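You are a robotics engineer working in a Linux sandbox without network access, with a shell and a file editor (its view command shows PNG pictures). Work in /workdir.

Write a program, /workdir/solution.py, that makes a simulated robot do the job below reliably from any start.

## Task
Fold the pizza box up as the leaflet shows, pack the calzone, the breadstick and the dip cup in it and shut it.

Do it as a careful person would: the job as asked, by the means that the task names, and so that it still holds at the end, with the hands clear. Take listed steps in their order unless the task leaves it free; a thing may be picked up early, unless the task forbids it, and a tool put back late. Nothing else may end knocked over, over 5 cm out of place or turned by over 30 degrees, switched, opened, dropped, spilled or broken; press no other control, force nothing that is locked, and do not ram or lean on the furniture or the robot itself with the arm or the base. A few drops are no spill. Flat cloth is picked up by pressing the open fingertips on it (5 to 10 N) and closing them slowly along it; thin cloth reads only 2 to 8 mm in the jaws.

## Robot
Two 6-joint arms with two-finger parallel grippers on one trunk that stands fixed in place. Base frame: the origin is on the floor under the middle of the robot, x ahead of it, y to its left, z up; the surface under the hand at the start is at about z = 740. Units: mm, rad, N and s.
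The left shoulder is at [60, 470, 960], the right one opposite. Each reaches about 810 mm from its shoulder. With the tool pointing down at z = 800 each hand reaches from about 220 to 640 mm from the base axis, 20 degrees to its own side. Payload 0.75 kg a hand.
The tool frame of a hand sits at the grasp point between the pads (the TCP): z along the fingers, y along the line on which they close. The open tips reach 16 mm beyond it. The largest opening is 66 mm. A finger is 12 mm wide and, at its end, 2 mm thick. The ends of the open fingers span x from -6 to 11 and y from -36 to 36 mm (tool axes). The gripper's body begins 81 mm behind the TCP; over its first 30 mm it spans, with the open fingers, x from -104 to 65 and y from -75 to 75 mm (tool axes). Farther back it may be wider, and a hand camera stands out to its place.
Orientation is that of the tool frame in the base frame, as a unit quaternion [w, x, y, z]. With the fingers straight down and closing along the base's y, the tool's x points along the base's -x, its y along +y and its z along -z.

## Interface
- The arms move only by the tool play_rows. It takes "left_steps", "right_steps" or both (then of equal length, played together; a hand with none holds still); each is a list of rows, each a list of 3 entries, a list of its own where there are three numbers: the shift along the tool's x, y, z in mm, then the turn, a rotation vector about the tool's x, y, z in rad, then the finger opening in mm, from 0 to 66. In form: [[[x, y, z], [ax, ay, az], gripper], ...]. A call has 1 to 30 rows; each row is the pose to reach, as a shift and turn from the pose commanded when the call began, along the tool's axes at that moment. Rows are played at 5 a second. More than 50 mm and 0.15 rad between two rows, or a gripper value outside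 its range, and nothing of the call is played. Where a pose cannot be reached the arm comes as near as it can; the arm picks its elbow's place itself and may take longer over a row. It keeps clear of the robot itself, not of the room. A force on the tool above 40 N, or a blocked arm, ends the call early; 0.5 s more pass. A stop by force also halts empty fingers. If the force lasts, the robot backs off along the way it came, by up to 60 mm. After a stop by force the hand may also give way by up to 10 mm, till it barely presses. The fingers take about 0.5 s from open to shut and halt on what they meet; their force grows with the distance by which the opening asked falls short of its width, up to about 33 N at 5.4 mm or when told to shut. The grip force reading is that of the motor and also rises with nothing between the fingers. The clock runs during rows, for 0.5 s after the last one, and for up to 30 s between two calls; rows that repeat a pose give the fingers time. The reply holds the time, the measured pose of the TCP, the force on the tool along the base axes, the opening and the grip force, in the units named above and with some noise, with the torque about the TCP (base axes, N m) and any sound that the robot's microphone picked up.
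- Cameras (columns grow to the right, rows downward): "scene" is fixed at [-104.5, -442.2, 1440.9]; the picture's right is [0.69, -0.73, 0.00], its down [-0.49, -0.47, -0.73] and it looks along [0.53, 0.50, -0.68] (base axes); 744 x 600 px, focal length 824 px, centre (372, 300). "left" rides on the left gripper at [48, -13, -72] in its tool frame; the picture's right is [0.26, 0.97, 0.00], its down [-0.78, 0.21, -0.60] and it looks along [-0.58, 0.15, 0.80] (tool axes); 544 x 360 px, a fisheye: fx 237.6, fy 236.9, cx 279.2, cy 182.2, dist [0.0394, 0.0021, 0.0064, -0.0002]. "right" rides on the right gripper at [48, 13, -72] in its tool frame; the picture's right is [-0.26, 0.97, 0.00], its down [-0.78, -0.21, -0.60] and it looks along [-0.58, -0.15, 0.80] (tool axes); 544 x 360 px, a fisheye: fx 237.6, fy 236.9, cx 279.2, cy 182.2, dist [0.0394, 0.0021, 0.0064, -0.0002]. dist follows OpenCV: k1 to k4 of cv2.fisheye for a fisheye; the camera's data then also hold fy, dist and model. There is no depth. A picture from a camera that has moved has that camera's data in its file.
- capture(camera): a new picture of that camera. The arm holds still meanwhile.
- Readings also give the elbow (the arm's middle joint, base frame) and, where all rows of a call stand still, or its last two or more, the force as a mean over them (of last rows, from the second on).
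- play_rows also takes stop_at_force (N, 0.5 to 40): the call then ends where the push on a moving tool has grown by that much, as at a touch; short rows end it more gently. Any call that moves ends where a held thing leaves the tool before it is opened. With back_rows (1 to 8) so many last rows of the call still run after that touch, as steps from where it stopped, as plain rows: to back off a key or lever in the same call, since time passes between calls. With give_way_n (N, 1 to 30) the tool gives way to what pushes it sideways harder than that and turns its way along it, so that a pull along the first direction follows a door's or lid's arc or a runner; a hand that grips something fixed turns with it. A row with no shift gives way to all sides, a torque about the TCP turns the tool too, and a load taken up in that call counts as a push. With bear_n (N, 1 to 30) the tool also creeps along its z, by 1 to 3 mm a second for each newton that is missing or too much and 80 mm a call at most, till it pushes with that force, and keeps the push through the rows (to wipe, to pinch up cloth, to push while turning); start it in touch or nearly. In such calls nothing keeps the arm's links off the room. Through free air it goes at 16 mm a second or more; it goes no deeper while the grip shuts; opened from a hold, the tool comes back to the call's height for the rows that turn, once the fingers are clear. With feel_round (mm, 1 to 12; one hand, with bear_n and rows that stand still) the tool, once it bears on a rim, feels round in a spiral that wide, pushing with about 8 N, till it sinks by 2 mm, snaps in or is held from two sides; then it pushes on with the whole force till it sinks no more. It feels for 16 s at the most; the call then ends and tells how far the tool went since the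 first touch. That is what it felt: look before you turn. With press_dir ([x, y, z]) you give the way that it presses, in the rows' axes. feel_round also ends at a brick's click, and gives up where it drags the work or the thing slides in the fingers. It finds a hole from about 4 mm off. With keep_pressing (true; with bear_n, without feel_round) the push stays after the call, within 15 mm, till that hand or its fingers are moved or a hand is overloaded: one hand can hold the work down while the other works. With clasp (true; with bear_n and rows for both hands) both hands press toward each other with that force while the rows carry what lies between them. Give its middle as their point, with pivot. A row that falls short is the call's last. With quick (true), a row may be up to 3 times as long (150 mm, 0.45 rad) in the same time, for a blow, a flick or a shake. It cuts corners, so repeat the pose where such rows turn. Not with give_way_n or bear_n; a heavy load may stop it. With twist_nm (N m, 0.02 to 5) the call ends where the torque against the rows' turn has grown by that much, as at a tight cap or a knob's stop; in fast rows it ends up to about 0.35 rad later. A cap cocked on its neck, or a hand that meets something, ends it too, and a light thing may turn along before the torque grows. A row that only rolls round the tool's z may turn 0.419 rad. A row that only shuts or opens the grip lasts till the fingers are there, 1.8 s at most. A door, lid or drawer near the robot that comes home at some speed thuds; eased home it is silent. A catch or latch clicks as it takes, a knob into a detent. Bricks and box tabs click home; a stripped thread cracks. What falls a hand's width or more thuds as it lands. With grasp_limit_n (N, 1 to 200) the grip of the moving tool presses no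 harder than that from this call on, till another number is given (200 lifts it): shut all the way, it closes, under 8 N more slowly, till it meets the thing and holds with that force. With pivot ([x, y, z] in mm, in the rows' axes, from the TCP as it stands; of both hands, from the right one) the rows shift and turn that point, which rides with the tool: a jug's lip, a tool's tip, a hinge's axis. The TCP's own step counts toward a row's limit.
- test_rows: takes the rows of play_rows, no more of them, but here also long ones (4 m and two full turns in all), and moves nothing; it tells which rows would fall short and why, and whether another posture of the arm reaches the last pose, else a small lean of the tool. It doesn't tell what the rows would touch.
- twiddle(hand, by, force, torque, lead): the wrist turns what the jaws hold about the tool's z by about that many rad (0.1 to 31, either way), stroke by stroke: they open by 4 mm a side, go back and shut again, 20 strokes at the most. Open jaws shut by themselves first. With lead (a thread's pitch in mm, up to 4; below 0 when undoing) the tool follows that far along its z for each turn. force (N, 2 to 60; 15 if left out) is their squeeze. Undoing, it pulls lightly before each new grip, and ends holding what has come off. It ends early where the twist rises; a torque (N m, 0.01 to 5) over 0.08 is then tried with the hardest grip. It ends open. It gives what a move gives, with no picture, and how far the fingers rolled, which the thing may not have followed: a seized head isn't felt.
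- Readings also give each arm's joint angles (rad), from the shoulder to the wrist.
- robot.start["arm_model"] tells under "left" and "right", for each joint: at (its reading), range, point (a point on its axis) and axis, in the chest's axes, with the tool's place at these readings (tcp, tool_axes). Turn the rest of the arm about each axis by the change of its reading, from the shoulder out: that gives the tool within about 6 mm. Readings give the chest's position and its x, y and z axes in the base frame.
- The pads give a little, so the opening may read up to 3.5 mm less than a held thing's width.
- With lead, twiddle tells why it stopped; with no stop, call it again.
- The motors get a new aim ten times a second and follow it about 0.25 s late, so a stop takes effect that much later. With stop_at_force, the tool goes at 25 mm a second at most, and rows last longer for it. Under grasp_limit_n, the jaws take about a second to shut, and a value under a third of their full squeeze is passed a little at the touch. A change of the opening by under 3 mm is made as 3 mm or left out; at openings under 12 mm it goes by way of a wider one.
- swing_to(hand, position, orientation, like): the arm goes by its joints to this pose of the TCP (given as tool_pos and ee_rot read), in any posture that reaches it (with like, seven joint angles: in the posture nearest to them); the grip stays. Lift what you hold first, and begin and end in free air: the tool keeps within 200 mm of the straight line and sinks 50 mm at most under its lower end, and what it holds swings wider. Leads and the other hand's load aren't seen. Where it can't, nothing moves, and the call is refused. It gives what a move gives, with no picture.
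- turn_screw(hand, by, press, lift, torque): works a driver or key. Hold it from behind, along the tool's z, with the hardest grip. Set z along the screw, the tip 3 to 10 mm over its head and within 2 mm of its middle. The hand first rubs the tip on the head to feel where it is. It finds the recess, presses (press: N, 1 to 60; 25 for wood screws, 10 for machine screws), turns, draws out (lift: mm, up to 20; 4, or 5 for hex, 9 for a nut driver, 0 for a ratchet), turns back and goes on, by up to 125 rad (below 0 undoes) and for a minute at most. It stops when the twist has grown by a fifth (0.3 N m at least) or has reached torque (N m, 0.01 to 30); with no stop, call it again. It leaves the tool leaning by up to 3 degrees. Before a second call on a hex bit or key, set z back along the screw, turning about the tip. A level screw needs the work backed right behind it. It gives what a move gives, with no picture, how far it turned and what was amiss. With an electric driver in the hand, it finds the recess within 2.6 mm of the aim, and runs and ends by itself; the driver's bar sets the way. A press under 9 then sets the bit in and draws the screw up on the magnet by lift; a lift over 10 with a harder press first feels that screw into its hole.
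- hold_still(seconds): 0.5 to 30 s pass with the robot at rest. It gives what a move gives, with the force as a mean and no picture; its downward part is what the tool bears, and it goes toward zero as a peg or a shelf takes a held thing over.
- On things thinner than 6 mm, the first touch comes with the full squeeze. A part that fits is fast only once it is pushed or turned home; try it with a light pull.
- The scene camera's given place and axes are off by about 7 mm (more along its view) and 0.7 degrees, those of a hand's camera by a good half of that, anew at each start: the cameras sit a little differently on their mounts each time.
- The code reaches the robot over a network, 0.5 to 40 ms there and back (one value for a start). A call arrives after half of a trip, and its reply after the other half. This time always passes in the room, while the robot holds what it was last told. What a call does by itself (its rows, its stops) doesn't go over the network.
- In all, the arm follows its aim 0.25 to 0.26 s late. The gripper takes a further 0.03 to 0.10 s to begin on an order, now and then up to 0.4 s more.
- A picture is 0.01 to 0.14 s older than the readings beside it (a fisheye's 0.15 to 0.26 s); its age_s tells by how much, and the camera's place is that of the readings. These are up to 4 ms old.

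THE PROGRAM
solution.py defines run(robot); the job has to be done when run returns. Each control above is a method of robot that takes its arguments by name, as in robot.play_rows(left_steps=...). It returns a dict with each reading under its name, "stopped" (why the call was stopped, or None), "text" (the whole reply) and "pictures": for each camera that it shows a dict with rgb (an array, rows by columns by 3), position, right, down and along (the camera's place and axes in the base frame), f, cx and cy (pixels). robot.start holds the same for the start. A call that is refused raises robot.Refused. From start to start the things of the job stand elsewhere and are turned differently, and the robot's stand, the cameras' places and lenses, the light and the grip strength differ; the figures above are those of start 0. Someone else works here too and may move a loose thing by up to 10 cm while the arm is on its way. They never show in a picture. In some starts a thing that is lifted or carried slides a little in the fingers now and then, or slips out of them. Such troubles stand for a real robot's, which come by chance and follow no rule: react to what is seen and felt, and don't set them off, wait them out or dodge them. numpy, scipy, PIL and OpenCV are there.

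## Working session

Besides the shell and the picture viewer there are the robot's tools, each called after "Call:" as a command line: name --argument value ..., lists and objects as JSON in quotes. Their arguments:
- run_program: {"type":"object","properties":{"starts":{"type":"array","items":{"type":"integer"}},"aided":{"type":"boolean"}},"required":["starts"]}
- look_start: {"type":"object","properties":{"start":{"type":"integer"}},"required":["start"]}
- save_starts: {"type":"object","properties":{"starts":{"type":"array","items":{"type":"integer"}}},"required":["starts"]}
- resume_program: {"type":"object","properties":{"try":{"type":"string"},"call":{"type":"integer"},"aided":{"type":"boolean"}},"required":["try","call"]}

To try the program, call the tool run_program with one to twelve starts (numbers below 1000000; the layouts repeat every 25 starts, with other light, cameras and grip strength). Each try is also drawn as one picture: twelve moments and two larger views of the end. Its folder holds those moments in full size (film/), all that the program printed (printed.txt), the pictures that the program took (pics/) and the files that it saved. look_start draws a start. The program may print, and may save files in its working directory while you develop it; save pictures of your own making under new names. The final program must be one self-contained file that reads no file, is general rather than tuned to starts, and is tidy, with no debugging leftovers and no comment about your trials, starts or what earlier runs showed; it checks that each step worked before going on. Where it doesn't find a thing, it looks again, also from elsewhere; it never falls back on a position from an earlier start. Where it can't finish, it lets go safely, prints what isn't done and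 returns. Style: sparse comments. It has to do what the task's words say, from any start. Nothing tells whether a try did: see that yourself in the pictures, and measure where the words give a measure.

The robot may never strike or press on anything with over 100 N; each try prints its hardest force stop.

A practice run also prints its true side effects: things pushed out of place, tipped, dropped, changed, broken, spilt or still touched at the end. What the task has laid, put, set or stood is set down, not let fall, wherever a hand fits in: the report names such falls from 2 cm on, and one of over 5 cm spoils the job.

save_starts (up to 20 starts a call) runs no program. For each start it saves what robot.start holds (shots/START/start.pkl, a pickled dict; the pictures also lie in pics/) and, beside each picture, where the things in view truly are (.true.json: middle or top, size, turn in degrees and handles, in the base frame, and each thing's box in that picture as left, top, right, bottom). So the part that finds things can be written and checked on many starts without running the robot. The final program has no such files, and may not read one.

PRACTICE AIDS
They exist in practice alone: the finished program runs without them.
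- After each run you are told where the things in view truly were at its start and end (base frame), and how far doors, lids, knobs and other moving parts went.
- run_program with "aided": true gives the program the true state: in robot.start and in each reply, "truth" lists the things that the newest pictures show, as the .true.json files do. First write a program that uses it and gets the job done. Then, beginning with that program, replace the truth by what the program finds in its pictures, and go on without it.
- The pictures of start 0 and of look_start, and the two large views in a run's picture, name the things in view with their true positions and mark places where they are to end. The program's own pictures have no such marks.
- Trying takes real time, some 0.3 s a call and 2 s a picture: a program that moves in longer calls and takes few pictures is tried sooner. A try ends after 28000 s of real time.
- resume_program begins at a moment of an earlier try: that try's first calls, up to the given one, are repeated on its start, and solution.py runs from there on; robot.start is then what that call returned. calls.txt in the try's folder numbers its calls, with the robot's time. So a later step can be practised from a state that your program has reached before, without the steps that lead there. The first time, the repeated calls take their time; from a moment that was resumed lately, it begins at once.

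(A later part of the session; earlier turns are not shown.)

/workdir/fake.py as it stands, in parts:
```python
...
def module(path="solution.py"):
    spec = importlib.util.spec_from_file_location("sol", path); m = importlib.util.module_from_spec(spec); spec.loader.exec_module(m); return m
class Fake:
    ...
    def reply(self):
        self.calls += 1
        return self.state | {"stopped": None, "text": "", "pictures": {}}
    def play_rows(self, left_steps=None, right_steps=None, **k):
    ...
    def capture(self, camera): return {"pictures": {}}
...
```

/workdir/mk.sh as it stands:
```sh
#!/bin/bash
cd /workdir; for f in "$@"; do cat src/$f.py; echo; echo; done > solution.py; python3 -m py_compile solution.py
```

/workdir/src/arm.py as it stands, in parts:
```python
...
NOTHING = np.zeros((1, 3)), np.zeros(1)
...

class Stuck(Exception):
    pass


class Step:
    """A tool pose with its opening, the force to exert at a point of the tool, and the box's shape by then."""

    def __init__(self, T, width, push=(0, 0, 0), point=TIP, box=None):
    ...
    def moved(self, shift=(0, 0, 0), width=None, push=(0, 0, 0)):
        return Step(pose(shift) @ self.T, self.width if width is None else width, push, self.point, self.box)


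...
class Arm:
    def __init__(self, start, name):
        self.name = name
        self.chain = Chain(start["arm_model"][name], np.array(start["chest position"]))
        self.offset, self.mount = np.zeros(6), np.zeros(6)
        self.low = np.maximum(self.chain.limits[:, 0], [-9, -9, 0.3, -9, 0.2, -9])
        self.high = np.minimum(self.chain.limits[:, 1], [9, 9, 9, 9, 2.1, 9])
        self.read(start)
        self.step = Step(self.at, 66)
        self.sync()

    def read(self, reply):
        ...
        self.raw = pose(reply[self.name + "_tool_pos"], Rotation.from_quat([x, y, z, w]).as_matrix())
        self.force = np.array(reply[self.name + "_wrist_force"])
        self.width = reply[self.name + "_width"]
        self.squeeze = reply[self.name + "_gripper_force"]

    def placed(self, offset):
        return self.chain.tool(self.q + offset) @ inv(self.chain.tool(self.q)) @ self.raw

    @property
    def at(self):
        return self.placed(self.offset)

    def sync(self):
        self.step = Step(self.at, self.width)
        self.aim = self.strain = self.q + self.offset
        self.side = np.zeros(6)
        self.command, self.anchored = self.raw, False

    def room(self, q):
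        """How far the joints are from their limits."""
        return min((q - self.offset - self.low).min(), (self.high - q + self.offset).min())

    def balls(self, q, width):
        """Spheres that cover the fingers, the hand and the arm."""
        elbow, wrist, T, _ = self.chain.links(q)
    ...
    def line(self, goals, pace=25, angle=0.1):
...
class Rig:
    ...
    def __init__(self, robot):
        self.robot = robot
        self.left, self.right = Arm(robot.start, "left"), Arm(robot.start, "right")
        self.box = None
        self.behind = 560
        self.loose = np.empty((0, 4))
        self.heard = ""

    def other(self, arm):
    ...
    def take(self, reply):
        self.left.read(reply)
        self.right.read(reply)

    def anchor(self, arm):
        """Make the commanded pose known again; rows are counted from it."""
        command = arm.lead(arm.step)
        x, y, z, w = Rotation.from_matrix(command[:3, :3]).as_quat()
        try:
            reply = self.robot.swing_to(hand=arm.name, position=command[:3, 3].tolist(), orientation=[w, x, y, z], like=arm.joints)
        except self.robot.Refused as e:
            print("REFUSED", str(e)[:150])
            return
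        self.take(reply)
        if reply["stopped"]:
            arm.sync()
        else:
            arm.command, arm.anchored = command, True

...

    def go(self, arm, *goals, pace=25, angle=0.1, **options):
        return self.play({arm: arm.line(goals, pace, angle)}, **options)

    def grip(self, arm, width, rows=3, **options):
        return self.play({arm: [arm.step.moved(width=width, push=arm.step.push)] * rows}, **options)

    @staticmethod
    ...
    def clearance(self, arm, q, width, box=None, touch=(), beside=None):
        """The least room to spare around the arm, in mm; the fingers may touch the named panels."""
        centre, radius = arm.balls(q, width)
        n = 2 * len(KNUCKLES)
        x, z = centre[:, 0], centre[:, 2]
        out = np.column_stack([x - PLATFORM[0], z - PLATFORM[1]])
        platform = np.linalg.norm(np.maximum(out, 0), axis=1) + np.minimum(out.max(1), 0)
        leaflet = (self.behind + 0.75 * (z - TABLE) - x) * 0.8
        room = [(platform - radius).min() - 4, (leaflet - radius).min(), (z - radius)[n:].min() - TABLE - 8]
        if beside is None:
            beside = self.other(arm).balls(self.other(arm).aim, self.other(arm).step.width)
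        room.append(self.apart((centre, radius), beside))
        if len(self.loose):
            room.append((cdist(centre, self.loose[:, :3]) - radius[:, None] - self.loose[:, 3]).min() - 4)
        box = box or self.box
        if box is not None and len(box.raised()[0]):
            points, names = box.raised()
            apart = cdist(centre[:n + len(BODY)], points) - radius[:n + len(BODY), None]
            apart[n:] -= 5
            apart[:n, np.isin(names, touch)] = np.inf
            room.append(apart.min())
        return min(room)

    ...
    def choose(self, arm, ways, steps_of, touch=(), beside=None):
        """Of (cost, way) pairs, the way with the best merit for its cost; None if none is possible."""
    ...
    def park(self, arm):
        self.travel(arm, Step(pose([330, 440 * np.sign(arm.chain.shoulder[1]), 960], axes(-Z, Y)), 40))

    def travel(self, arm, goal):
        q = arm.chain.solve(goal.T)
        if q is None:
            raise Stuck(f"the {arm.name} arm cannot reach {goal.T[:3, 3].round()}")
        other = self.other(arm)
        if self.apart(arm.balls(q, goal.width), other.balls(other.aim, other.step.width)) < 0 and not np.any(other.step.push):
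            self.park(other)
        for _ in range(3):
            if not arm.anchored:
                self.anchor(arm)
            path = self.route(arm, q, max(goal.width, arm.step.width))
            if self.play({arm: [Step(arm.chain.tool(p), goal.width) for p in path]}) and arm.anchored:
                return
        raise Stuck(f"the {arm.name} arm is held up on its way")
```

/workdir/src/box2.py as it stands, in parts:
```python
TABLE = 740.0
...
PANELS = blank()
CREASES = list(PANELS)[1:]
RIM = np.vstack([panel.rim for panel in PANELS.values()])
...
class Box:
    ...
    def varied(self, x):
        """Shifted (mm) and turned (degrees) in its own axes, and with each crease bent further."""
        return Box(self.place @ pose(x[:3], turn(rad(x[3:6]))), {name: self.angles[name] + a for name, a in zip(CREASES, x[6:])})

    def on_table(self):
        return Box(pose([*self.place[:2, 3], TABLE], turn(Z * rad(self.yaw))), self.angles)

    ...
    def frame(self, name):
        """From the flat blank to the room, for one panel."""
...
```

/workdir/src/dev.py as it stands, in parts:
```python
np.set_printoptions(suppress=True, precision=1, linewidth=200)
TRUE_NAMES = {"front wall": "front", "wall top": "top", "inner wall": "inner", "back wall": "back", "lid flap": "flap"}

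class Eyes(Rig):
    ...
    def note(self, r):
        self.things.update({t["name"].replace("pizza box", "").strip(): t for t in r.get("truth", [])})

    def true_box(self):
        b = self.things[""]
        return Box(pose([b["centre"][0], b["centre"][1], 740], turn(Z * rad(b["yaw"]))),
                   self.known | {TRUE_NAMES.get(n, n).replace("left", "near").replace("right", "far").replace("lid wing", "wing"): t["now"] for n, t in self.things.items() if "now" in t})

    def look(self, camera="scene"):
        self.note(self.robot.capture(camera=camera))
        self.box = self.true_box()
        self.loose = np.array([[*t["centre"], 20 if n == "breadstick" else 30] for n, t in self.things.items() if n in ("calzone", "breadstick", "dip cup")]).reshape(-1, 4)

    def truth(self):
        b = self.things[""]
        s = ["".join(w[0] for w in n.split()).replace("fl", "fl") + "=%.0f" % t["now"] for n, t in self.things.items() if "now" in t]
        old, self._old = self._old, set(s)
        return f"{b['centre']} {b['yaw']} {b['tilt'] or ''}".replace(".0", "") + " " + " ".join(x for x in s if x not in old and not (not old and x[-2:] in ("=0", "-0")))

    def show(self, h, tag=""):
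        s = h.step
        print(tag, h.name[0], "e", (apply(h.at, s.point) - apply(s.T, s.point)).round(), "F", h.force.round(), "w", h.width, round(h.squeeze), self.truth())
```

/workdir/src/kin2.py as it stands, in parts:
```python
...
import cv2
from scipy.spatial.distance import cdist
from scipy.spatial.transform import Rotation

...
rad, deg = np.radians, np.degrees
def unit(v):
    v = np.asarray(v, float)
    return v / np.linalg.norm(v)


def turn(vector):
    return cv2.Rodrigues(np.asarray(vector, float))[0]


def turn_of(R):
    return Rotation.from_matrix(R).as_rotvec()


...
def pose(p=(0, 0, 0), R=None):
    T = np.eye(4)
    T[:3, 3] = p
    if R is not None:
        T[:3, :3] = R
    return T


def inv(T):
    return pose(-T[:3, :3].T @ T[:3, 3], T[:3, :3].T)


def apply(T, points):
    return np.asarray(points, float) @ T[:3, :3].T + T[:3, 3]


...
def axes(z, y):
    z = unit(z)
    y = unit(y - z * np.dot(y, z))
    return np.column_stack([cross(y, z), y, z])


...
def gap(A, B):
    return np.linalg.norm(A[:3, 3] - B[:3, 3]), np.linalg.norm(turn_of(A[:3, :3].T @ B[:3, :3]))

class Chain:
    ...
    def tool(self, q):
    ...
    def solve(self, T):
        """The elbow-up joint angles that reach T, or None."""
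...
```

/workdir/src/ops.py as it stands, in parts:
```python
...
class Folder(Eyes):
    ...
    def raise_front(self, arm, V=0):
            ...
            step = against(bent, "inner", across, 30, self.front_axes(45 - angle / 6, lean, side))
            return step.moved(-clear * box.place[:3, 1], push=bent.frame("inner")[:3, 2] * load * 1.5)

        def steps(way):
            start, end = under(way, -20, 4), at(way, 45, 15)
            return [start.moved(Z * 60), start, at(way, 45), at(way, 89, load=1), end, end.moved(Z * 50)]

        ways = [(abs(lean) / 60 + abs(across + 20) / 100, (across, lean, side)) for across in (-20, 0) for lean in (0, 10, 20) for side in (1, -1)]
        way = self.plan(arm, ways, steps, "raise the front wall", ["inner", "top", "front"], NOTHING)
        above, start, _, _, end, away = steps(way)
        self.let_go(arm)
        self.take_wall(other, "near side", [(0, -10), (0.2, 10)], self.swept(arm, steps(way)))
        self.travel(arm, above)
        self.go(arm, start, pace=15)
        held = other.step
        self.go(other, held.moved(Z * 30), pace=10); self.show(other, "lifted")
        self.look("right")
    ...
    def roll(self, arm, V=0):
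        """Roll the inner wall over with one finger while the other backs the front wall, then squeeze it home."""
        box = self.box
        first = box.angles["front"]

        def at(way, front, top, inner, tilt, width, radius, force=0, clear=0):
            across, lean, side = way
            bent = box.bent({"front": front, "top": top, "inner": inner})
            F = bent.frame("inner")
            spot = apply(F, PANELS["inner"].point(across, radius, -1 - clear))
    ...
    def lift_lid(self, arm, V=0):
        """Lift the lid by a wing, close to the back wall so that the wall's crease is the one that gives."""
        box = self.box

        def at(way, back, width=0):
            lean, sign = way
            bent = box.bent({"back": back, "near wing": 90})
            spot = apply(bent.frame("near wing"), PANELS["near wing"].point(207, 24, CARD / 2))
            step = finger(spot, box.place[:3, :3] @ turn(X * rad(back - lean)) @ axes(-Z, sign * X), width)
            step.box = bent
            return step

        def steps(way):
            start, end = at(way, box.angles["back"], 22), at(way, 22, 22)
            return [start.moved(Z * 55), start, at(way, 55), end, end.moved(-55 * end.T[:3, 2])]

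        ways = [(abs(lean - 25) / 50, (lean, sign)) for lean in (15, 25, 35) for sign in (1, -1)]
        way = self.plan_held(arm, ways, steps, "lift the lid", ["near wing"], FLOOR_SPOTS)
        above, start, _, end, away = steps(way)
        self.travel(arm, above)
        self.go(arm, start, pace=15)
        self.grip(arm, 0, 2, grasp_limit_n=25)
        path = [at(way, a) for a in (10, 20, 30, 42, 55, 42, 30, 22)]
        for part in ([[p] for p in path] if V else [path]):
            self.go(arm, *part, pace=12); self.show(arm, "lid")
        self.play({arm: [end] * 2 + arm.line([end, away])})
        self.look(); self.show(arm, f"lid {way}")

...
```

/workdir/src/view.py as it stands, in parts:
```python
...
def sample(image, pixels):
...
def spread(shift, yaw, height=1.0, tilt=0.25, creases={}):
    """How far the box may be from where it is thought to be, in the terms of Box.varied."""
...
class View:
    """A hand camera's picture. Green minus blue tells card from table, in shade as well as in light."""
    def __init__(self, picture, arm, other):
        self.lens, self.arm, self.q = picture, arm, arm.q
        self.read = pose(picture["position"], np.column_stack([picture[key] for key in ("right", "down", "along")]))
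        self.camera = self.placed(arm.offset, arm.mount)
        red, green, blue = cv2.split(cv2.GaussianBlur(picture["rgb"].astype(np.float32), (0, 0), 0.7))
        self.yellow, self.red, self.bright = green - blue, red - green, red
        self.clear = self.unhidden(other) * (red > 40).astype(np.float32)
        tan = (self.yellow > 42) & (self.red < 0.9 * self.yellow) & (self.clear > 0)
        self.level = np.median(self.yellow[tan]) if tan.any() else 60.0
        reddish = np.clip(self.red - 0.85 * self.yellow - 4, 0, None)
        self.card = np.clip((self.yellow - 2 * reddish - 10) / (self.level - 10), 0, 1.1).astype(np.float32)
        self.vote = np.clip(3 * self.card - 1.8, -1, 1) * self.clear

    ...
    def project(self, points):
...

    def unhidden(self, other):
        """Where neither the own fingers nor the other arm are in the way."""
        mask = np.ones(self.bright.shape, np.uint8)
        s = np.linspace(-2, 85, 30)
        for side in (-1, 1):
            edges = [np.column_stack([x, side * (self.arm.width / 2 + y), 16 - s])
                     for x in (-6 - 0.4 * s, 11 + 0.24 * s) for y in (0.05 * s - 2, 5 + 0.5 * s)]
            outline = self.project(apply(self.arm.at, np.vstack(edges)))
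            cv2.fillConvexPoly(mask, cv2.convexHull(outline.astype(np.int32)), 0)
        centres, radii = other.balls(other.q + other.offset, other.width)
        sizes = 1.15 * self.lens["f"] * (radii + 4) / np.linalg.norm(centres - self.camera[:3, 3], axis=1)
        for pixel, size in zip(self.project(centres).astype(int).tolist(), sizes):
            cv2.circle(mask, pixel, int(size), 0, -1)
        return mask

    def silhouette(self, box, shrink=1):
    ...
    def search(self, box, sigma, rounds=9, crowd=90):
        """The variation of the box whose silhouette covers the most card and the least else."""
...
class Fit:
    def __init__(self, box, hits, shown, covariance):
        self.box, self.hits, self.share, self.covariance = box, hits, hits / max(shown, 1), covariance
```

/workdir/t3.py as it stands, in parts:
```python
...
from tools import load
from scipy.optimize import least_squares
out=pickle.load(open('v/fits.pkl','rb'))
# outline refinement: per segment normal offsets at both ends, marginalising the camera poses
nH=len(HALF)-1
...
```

```bash
cd /workdir && cp src/ops.py src/ops_old.py && python3 - <<'E'
s=open('/workdir/src/kin2.py').read()
s=s.replace("from scipy.spatial.distance import cdist\n","from scipy.optimize import least_squares\nfrom scipy.spatial.distance import cdist\n")
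open('/workdir/src/kin2.py','w').write(s)

s=open('/workdir/src/arm.py').read()
s=s.replace('''class Stuck(Exception):
    pass
''','''class Stuck(Exception):
    """The work cannot go on from here."""


class Again(Exception):
    """This attempt went wrong; look, and make another."""
''')
s=s.replace('''        self.step = Step(self.at, 66)
        self.sync()
''','''        self.eye = apply(inv(self.raw), start["pictures"][name]["position"])
        self.sync()
''')
s=s.replace('''    def placed(self, offset):
        return self.chain.tool(self.q + offset) @ inv(self.chain.tool(self.q)) @ self.raw

    @property
    def at(self):
        return self.placed(self.offset)
''','''    @property
    def at(self):
        return self.chain.tool(self.q + self.offset) @ inv(self.chain.tool(self.q)) @ self.raw

    def correct(self, offset, mount):
        self.aim, self.strain = self.aim + offset - self.offset, self.strain + offset - self.offset
        self.offset, self.mount = offset, mount
        self.step = Step(self.chain.tool(self.aim), self.step.width)
''')
s=s.replace('''        self.heard = ""
''','''        self.clicks = 0
''')
s=s.replace('''        self.right.read(reply)

''','''        self.right.read(reply)
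        self.clicks += str(reply.get("heard", "")).count("click")

''')
s=s.replace('''        except self.robot.Refused as e:
            print("REFUSED", str(e)[:150])
            return
''','''        except self.robot.Refused:
            return
''')
s=s.replace('''    def go(self, arm, *goals, pace=25, angle=0.1, **options):
        return self.play({arm: arm.line(goals, pace, angle)}, **options)

    def grip(self, arm, width, rows=3, **options):
        return self.play({arm: [arm.step.moved(width=width, push=arm.step.push)] * rows}, **options)
''','''    def do(self, plans, **options):
        if not self.play(plans, **options):
            raise Again("a move was cut short")

    def go(self, arm, *goals, pace=25, angle=0.1, **options):
        self.do({arm: arm.line(goals, pace, angle)}, **options)

    def grip(self, arm, width, rows=2, **options):
        self.do({arm: [arm.step.moved(width=width, push=arm.step.push)] * rows}, **options)
''')
s=s.replace('''        room = [(platform - radius).min() - 4, (leaflet - radius).min(), (z - radius)[n:].min() - TABLE - 8]
''','''        leaflet += np.maximum(0, -80 - centre[:, 1]) * 3
        room = [(platform - radius).min() - 4, (leaflet - radius).min(), (z - radius)[n:].min() - TABLE - 8]
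''')
s=s.replace('''            if self.play({arm: [Step(arm.chain.tool(p), goal.width) for p in path]}) and arm.anchored:
                return
''','''            steps = [Step(arm.chain.tool(p), goal.width) for p in [arm.aim, *path, q]]
            if self.play({arm: steps}) and arm.anchored:
                arm.step = goal
                return
''')
open('/workdir/src/arm.py','w').write(s)

s=open('/workdir/src/view.py').read()
s=s.replace('''        self.clear = self.unhidden(other) * (red > 40).astype(np.float32)
''','''        self.open = self.unhidden(other).astype(np.float32)
        self.clear = self.open * (red > 40)
''')
s=s.replace('''    def unhidden(self, other):
        """Where neither the own fingers nor the other arm are in the way."""
        mask = np.ones(self.bright.shape, np.uint8)
''','''    def on_plane(self, pixels, height):
        """The points at a height that the pixels show."""
        p = (pixels - [self.lens["cx"], self.lens["cy"]]) / [self.lens["f"], self.lens["fy"]]
        off = angle = np.linalg.norm(p, axis=-1, keepdims=True) + 1e-9
        for _ in range(6):
            angle = off / np.polyval([*self.lens["dist"][::-1], 1], angle ** 2)
        rays = np.concatenate([p / off * np.sin(angle), np.cos(angle)], -1) @ self.camera[:3, :3].T
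        return self.camera[:3, 3] + rays * (height - self.camera[2, 3]) / np.minimum(rays[..., 2:], -0.01)

    def unhidden(self, other):
        """Where neither the lens's rim nor the own fingers nor the other arm are in the way."""
        mask = np.zeros(self.bright.shape, np.uint8)
        cv2.circle(mask, (int(self.lens["cx"]), int(self.lens["cy"])), int(1.1 * self.lens["f"]), 1, -1)
''')
s=s.replace('''        s = np.linspace(-2, 85, 30)
''','''        s = np.linspace(-3, 85, 30)
''')
open('/workdir/src/view.py','w').write(s)
E
cat > src/eyes.py <<'E'
GROUND = np.insert(np.mgrid[140:800:8, -450:760:8].transpose(1, 2, 0), 2, TABLE, 2).astype(float)
READING_ERRORS = np.tile([0.025, 0.02, 0.02, 0.05, 0.05, 0.05, 5, 5, 5, 0.008, 0.008, 0.008], 2)
SURVEY = [(0, 0, 350, 0), (90, -110, 250, 60), (90, 110, 300, 130), (-110, 120, 230, 180),
          (-120, -20, 330, 240), (-60, -130, 240, 300), (20, 30, 200, 200)]


class Eyes(Rig):
    """Keeps track of the box and of the table around it, through the hand cameras."""

    def __init__(self, robot):
        super().__init__(robot)
        self.bare = np.full(GROUND.shape[:2], 0.6)
        self.edge, self.things = 0, np.empty((0, 3))
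        self.fixed = {}

    def snap(self, arm):
        return View(self.robot.capture(camera=arm.name)["pictures"][arm.name], arm, self.other(arm))

    def view(self, arm, points, eye, roll=None):
        """A picture of the points from near the given place, past the fingers."""
        target, home = points.mean(0), unit((arm.chain.shoulder - eye) * [1, 1, 0])
        other = self.other(arm)
        centres, radii = other.balls(other.aim, other.step.width)
        ways = []
        for pull in (0, 50, 100, 170, 250):
            at = eye + home * pull
            rays, to_arm = points - at, centres - at
            rays /= np.linalg.norm(rays, axis=1)[:, None]
            unhidden = np.all(np.sum(to_arm ** 2, 1) - (rays @ to_arm.T) ** 2 > radii ** 2, 1)
            for spin in range(0, 360, 20):
                for aside in (0, -22, 22):
                    R = axes(target - at, Y) @ turn(Z * rad(spin)) @ turn(X * rad(aside)) @ turn(Y * rad(11))
                    x, y, z = (rays @ R).T
                    seen = np.mean(unhidden & (np.abs(deg(np.arctan2(-x, z)) - 11) < 18) & (np.abs(y) < 0.8))
                    twist = gap(pose(R=R), arm.step.T)[1] / 12 if roll is None else abs((spin - roll + 180) % 360 - 180) / 60
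                    ways.append((pull / 250 + abs(aside) / 200 + twist - seen, Step(pose(at - R @ arm.eye, R), 66)))
        step = self.choose(arm, ways, lambda step: [step], beside=None if np.any(other.step.push) else NOTHING)
        if step is None:
            raise Stuck(f"the {arm.name} arm finds no place to look from")
        self.travel(arm, step)
        return self.snap(arm)

    def map_table(self, view):
        """Note where the table is bare, and from that its front edge and the things on it."""
        pale = (view.clear > 0) & (view.bright > 90) & (view.yellow < 25) & (view.red < 25)
        if pale.sum() < 500:
            return
        tint = np.median(view.yellow[pale]) + np.interp(view.bright, [80, 170], [20, 13])
        table = (view.yellow < tint) & (view.red < tint + 6) & (view.bright > 48)
        shown = view.open * (1 - cv2.dilate(view.silhouette(self.box), np.ones((11, 11), np.uint8)))
        pixels = view.project(GROUND)
        steep = np.linalg.norm(GROUND - view.camera[:3, 3], axis=2) < 2.1 * (view.camera[2, 3] - TABLE)
        self.bare += 0.4 * steep * (sample(shown, pixels) > 0.99) * (sample(table.astype(np.float32), pixels) - self.bare)
        ahead = np.abs(GROUND[0, :, 1] - 150) < 300
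        self.edge = GROUND[np.argmin(np.cumsum(np.mean(self.bare[:, ahead] - 0.55, 1))), 0, 0] + 4
        taken = cv2.morphologyEx((self.bare < 0.3).astype(np.uint8), cv2.MORPH_OPEN, np.ones((4, 4), np.uint8))
        self.things = GROUND[(taken > 0) & (GROUND[..., 0] > self.edge + 20)]

    def find_blank(self, view, guess, shift, yaw):
        box = guess.varied(view.search(guess, spread(shift, yaw), 12, 150))
        fit = view.fit(box, spread(25, 8, 25, 6), radii=(24, 18, 12, 8, 5, 3, 3))
        return fit if fit.hits > 40 and fit.share > 0.8 else None

    def adjust(self, sights):
        """Solve for the blank's place and the errors of both arms' readings; returns the worst misfit."""
        def misfits(x):
            place, rows = pose([x[0], x[1], TABLE], turn(Z * x[2])), []
            for view, fit in sights:
                errors = x[3:].reshape(2, 12)[int(view.arm is self.right)]
                D = inv(place) @ view.placed(errors[:6], errors[6:]) @ inv(view.camera) @ fit.box.place
                noise = np.linalg.cholesky(0.3 * fit.covariance[:6, :6] + np.diag([0.6, 0.6, 0.6, 0.12, 0.12, 0.12]) ** 2)
                rows.append(np.linalg.solve(noise, np.r_[D[:3, 3], deg(turn_of(D[:3, :3]))]))
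            return np.array(rows)

        first = sights[-1][1].box
        x = least_squares(lambda x: np.r_[misfits(x).ravel(), x[3:] / READING_ERRORS],
                          np.r_[first.place[:2, 3], rad(first.yaw), 0 * READING_ERRORS], x_scale=np.r_[9, 9, 0.03, READING_ERRORS]).x
        self.box = Box(pose([x[0], x[1], TABLE], turn(Z * x[2])))
        for arm, errors in zip((self.left, self.right), x[3:].reshape(2, 12)):
            arm.correct(errors[:6], errors[6:])
        return np.linalg.norm(misfits(x), axis=1).max()

    def calibrate(self):
        """Find the flat blank, and learn from many views of it where the hands truly are."""
        self.box = Box(pose([400, 100, TABLE]))
        for _ in range(3):
            sights = []
            for arm in (self.left, self.right):
                self.park(self.other(arm))
                for dx, dy, height, roll in SURVEY:
                    points = apply(self.box.place, RIM[::6])
                    points = points[np.argsort(np.linalg.norm(points - arm.chain.shoulder, axis=1))[:70]]
                    out = (points.mean(0) - arm.chain.shoulder) * [1, 1, 0]
                    above = arm.chain.shoulder * [1, 1, 0] + out * min(1, 450 / np.linalg.norm(out))
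                    view = self.view(arm, points, above + [dx, dy, TABLE + height], roll)
                    fit = self.find_blank(view, self.box, 25, 6) or self.find_blank(view, self.box, 90, 30)
                    if fit:
                        sights.append((view, fit))
                        misfit = self.adjust(sights)
            if min(sum(view.arm is arm for view, _ in sights) for arm in (self.left, self.right)) >= 5 and misfit < 7:
                for view, _ in sights:
                    view.camera = view.placed(view.arm.offset, view.arm.mount)
                    self.map_table(view)
                return
        raise Stuck("the flat box is not found")

    def track(self, view, creases={}, shift=4, yaw=1.5):
        """Fit the box to a picture; creases tells by how much those just worked on may be off."""
        creases = {name: 2.5 for name, angle in self.box.angles.items() if abs(angle) > 5} | creases
        sigma = spread(shift, yaw, creases={name: off for name, off in creases.items() if name not in self.fixed})
        return view.fit(self.box, sigma, view.search(self.box, sigma) if sigma.max() > 5 else None)

    def glance(self, arm):
        """Check the box's place from where the hand is."""
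        view = self.snap(arm)
        fit = self.track(view)
        if fit.share < 0.7 and fit.shown > 15:
            self.inspect(arm)
        elif fit.hits > 25:
            self.box = Box(fit.box.on_table().place, self.box.angles)

    def inspect(self, arm, creases={}):
        """Look at the box, above all at the named creases, and from elsewhere if that leaves doubt."""
        for other_side, dy, height in ((1, 0, 270), (-1, -40, 320), (0.2, 70, 380), (1, -90, 400)):
            names = [name for name in creases if creases[name] > 10] or ["base"]
            points = np.vstack([apply(self.box.frame(name), PANELS[name].rim[::2]) for name in names])
            if creases:
                points = np.vstack([points, apply(self.box.place, PANELS["base"].rim[::8])])
            x, y, z = apply(inv(self.box.place), points).mean(0)
            eye = [other_side * (90 if x < -20 else -120), 0.8 * y + dy, height + z]
            view = self.view(arm, points, apply(self.box.place, eye))
            for shift, yaw in ((8, 3.5), (60, 20)):
                fit = self.track(view, creases, shift, yaw)
                if fit.hits > 40 and fit.share > 0.8:
                    self.box = fit.box.on_table()
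                    self.map_table(view)
                    return
        raise Stuck("the box is not recognised")
E
python3 - <<'E'
s=open('/workdir/src/view.py').read()
s=s.replace('''        self.box, self.hits, self.share, self.covariance = box, hits, hits / max(shown, 1), covariance
''','''        self.box, self.hits, self.shown, self.covariance = box, hits, shown, covariance
        self.share = hits / max(shown, 1)
''')
open('/workdir/src/view.py','w').write(s)
E
cat > src/dev2.py <<'E'
import pickle, sys, time
np.set_printoptions(suppress=True, precision=1, linewidth=200)
TRUE_NAMES = {"front wall": "front", "wall top": "top", "inner wall": "inner", "back wall": "back", "lid flap": "flap"}
SHORT = {name: "".join(w[0] for w in name.split()) if " " in name else name[:2] for name in CREASES}


class Dev:
    """Logging and comparison with the truth; not part of the final program."""

    def __init__(self, robot):
        self.T, self._old, self.views, self.calls, self.t0 = {}, {}, [], 0, time.time()
        self.file = open("log.txt", "w", buffering=1)
        super().__init__(robot)
        self.note(robot.start)

    def say(self, *a):
        print(*a, file=self.file)

    def note(self, r):
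        self.T.update({t["name"].replace("pizza box", "").strip(): t for t in r.get("truth", [])})

    def true_box(self):
        b = self.T.get("")
        if b is None: return self.box
        return Box(pose([b["centre"][0], b["centre"][1], 740], turn(Z * rad(b["yaw"]))),
                   {TRUE_NAMES.get(n, n).replace("left", "near").replace("right", "far").replace("lid wing", "wing"): t["now"] for n, t in self.T.items() if "now" in t})

    def changes(self):
        if "" not in self.T: return ""
        b = self.true_box()
        now = {"@": f"{b.place[0, 3]:.0f},{b.place[1, 3]:.0f},{b.yaw:.0f}" + (f" tilt{self.T['']['tilt']}" if self.T[""]["tilt"] else "")} | {SHORT[n]: f"{a + 0:.0f}".replace("-0", "0") for n, a in b.angles.items() if n != "base"}
        for n in ("calzone", "breadstick", "dip cup", "serving board"):
            if n in self.T: now[n[:3]] = str([int(v) for v in self.T[n]["centre"]] + [int(self.T[n]["yaw"]), int(self.T[n]["tilt"])]).replace(" ", "")
        old, self._old = self._old, now
        return " ".join(f"{k}={v}" for k, v in now.items() if old.get(k, "0") != v)

    def where(self):
        f, names = sys._getframe(2), []
        while f and len(names) < 1:
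            if f.f_code.co_name not in ("go", "do", "grip", "play", "rise", "take", "where", "snap", "view", "travel", "approach", "track", "<lambda>", "recover", "anchor"): names.append(f"{f.f_code.co_name}:{f.f_lineno}")
            f = f.f_back
        return "<".join(names)

    def take(self, r):
        super().take(r)
        self.note(r); self.calls += 1
        if r["stopped"]: self.say("  STOP", self.where(), str(r["stopped"])[:110], self.left.force.round(), self.right.force.round())
        odd = {key: v for key, v in r.items() if "reach" in key or "hear" in key}
        if odd: self.say("  ODD", str(odd)[:160])

    def play(self, plans, **k):
        ok = super().play(plans, **k)
        if sys._getframe(1).f_code.co_name != "travel":
            self.say(f"  {self.calls} {self.where()}", *[f"{h.name[0].upper()} e{(apply(h.at, h.step.point) - apply(h.step.T, h.step.point)).round().astype(int).tolist()} F{h.force.round().astype(int).tolist()} w{h.width:.1f}/{h.squeeze:.0f}".replace(", ", ",") for h in plans], self.changes())
        return ok

    def snap(self, arm):
        r = self.robot.capture(camera=arm.name); self.note(r); self.calls += 1
        v = View(r["pictures"][arm.name], arm, self.other(arm))
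        o = self.other(arm)
        v.log = dict(call=self.calls, where=self.where(), hand=arm.name, lens=v.lens | {"rgb": cv2.imencode(".png", v.lens["rgb"])[1]},
                     arms={h.name: dict(q=h.q, raw=h.raw, width=h.width, offset=h.offset, mount=h.mount) for h in (arm, o)},
                     box=(self.box.place, dict(self.box.angles)), true=(self.true_box().place, self.true_box().angles), T=dict(self.T), fixed=dict(self.fixed), tracks=[])
        with open("views.pkl", "ab") as f: pickle.dump(v.log, f)
        return v

    def compare(self, box, names=()):
        t = self.true_box()
        return f"d={(box.place[:2, 3] - t.place[:2, 3]).round(1).tolist()} {box.yaw - t.yaw:.1f} " + " ".join(f"{SHORT[n]}={box.angles[n]:.0f}/{t.angles[n]:.0f}" for n in CREASES if n in names or abs(box.angles[n] - t.angles[n]) > 4)

    def track(self, view, creases={}, shift=4, yaw=1.5):
        fit = super().track(view, creases, shift, yaw)
        with open("views.pkl", "ab") as f: pickle.dump(dict(track=(self.calls, creases, shift, yaw)), f)
        self.say(f"{self.calls} {self.where()} {view.arm.name[0]} {fit.hits}/{fit.shown}", self.compare(fit.box, [n for n in creases if creases[n] > 10]))
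        return fit

    def adjust(self, sights):
        m = super().adjust(sights)
        self.last_adjust = f"{len(sights)} misfit {m:.1f} " + self.compare(self.box)
        self.say(self.calls, "cal", sights[-1][0].arm.name[0], sights[-1][1].hits, self.last_adjust)
        return m

    def calibrate(self):
        super().calibrate()
        for h in (self.left, self.right): self.say(h.name, (h.offset * 100).round(1).tolist(), h.mount[:3].round(1).tolist(), deg(h.mount[3:]).round(1).tolist())
        self.say("edge", self.edge)
        pickle.dump(self.bare, open("bare.pkl", "wb"))
        print("cal", self.last_adjust, "edge", self.edge)
E
cat > src/e33.py <<'E'
class G(Dev, Eyes): pass
def run(robot):
    g = G(robot)
    g.calibrate()
    print(time.time() - g.t0)
E
./mk.sh kin2 box2 arm view eyes dev2 e33 && cat > a_.py <<'E'
from fake import *
import time
S=module()
for i in (0,15,22):
    g=S.Eyes(Fake(S,i)); 
    from tools import truth
    t=truth(i)['pizza box']
    g.box=S.Box(S.pose([*t['centre'][:2],740],S.turn(S.Z*S.rad(t['yaw']))))
    g.snap=lambda arm: print(arm.name,arm.at[:3,3].round(),arm.q.round(1),g.robot.rows)
    g.find_blank=lambda *a: None
    t0=time.time()
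    try: 
        S.range=lambda *a: range(1) if a==(3,) else range(*a)
        g.calibrate()
    except S.Stuck as e: print(e)
    print(time.time()-t0)
E
python3 a_.py
```

```text
left [ 407.  268. 1023.] [0.5 0.2 1.4 0.1 1.7 0.5] 29
left [467. 187. 919.] [ 0.8  0.8  0.9 -0.5  1.8 -0.4] 44
left [442. 304. 994.] [ 0.3  0.3  1.5  0.2  1.5 -1.8] 60
left [272. 355. 888.] [ 0.8 -0.5  2.8 -1.   0.5 -1.5] 92
left [ 283.  274. 1003.] [ 1.2 -0.4  2.3 -0.9  1.1 -2.6] 105
left [338. 190. 934.] [ 0.9  0.3  1.7 -0.3  1.4  2.1] 151
left [366. 300. 869.] [ 0.6  0.1  2.1 -0.3  0.8 -2.6] 197
right [ 352.  -68. 1029.] [0.9 0.3 1.4 0.2 1.2 0.7] 244
right [ 395. -167.  911.] [0.4 0.3 2.  1.2 1.  0.6] 259
right [356.  19. 969.] [ 1.   0.6  1.  -0.   1.3 -2.8] 323
right [216.  50. 893.] [ 1.6  0.7  1.3 -1.   1.2 -1.2] 340
right [ 208.  -47. 1028.] [ 1.5  0.1  1.7 -0.7  1.1 -0.4] 356
right [ 309. -165.  979.] [ 1.1 -0.2  2.3 -1.2  0.5  1. ] 372
right [314.   4. 882.] [ 1.2  0.4  1.7 -0.7  0.4 -1.1] 394
the flat box is not found
0.44273853302001953
left [ 408.  267. 1012.] [0.5 0.3 1.4 0.1 1.7 0.5] 33
left [466. 187. 920.] [ 0.8  0.8  0.9 -0.5  1.8 -0.4] 48
left [442. 305. 994.] [ 0.3  0.3  1.5  0.2  1.5 -1.8] 64
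left [272. 356. 888.] [ 0.8 -0.5  2.8 -1.   0.5 -1.5] 96
left [ 283.  273. 1004.] [ 1.2 -0.4  2.3 -0.9  1.1 -2.6] 109
left [338. 190. 934.] [ 0.9  0.3  1.7 -0.3  1.4  2.1] 155
left [367. 300. 870.] [ 0.6  0.1  2.1 -0.3  0.8 -2.6] 201
right [ 352.  -68. 1029.] [0.9 0.3 1.4 0.2 1.2 0.7] 248
right [ 395. -167.  911.] [0.4 0.3 2.  1.2 1.  0.6] 263
right [356.  19. 969.] [ 1.   0.6  1.  -0.   1.3 -2.8] 327
right [216.  50. 893.] [ 1.6  0.7  1.3 -1.   1.2 -1.2] 344
right [ 208.  -47. 1028.] [ 1.5  0.1  1.7 -0.7  1.1 -0.4] 360
right [ 309. -165.  979.] [ 1.1 -0.2  2.3 -1.2  0.5  1. ] 376
right [314.   4. 882.] [ 1.2  0.4  1.7 -0.7  0.4 -1.1] 398
the flat box is not found
0.4389963150024414
left [ 411.  265. 1016.] [0.5 0.3 1.4 0.1 1.7 0.5] 28
left [467. 187. 920.] [ 0.8  0.8  0.9 -0.5  1.8 -0.4] 43
left [442. 305. 993.] [ 0.3  0.3  1.5  0.2  1.5 -1.8] 59
left [272. 355. 888.] [ 0.8 -0.5  2.8 -1.   0.5 -1.5] 91
left [ 284.  273. 1003.] [ 1.2 -0.4  2.3 -0.9  1.1 -2.6] 104
left [337. 190. 934.] [ 0.9  0.3  1.7 -0.3  1.4  2.1] 150
left [367. 300. 869.] [ 0.6  0.1  2.1 -0.3  0.8 -2.6] 196
right [ 352.  -68. 1029.] [0.9 0.3 1.4 0.2 1.2 0.7] 243
right [ 396. -167.  910.] [0.4 0.3 2.  1.2 1.  0.6] 258
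right [356.  19. 968.] [ 1.   0.6  1.  -0.   1.3 -2.8] 322
right [216.  50. 892.] [ 1.6  0.7  1.3 -1.   1.2 -1.2] 339
right [ 208.  -47. 1028.] [ 1.5  0.1  1.7 -0.7  1.1 -0.4] 355
right [ 309. -164.  979.] [ 1.1 -0.2  2.3 -1.2  0.5  1. ] 371
right [314.   4. 882.] [ 1.2  0.4  1.7 -0.7  0.4 -1.1] 392
the flat box is not found
0.4299604892730713
```

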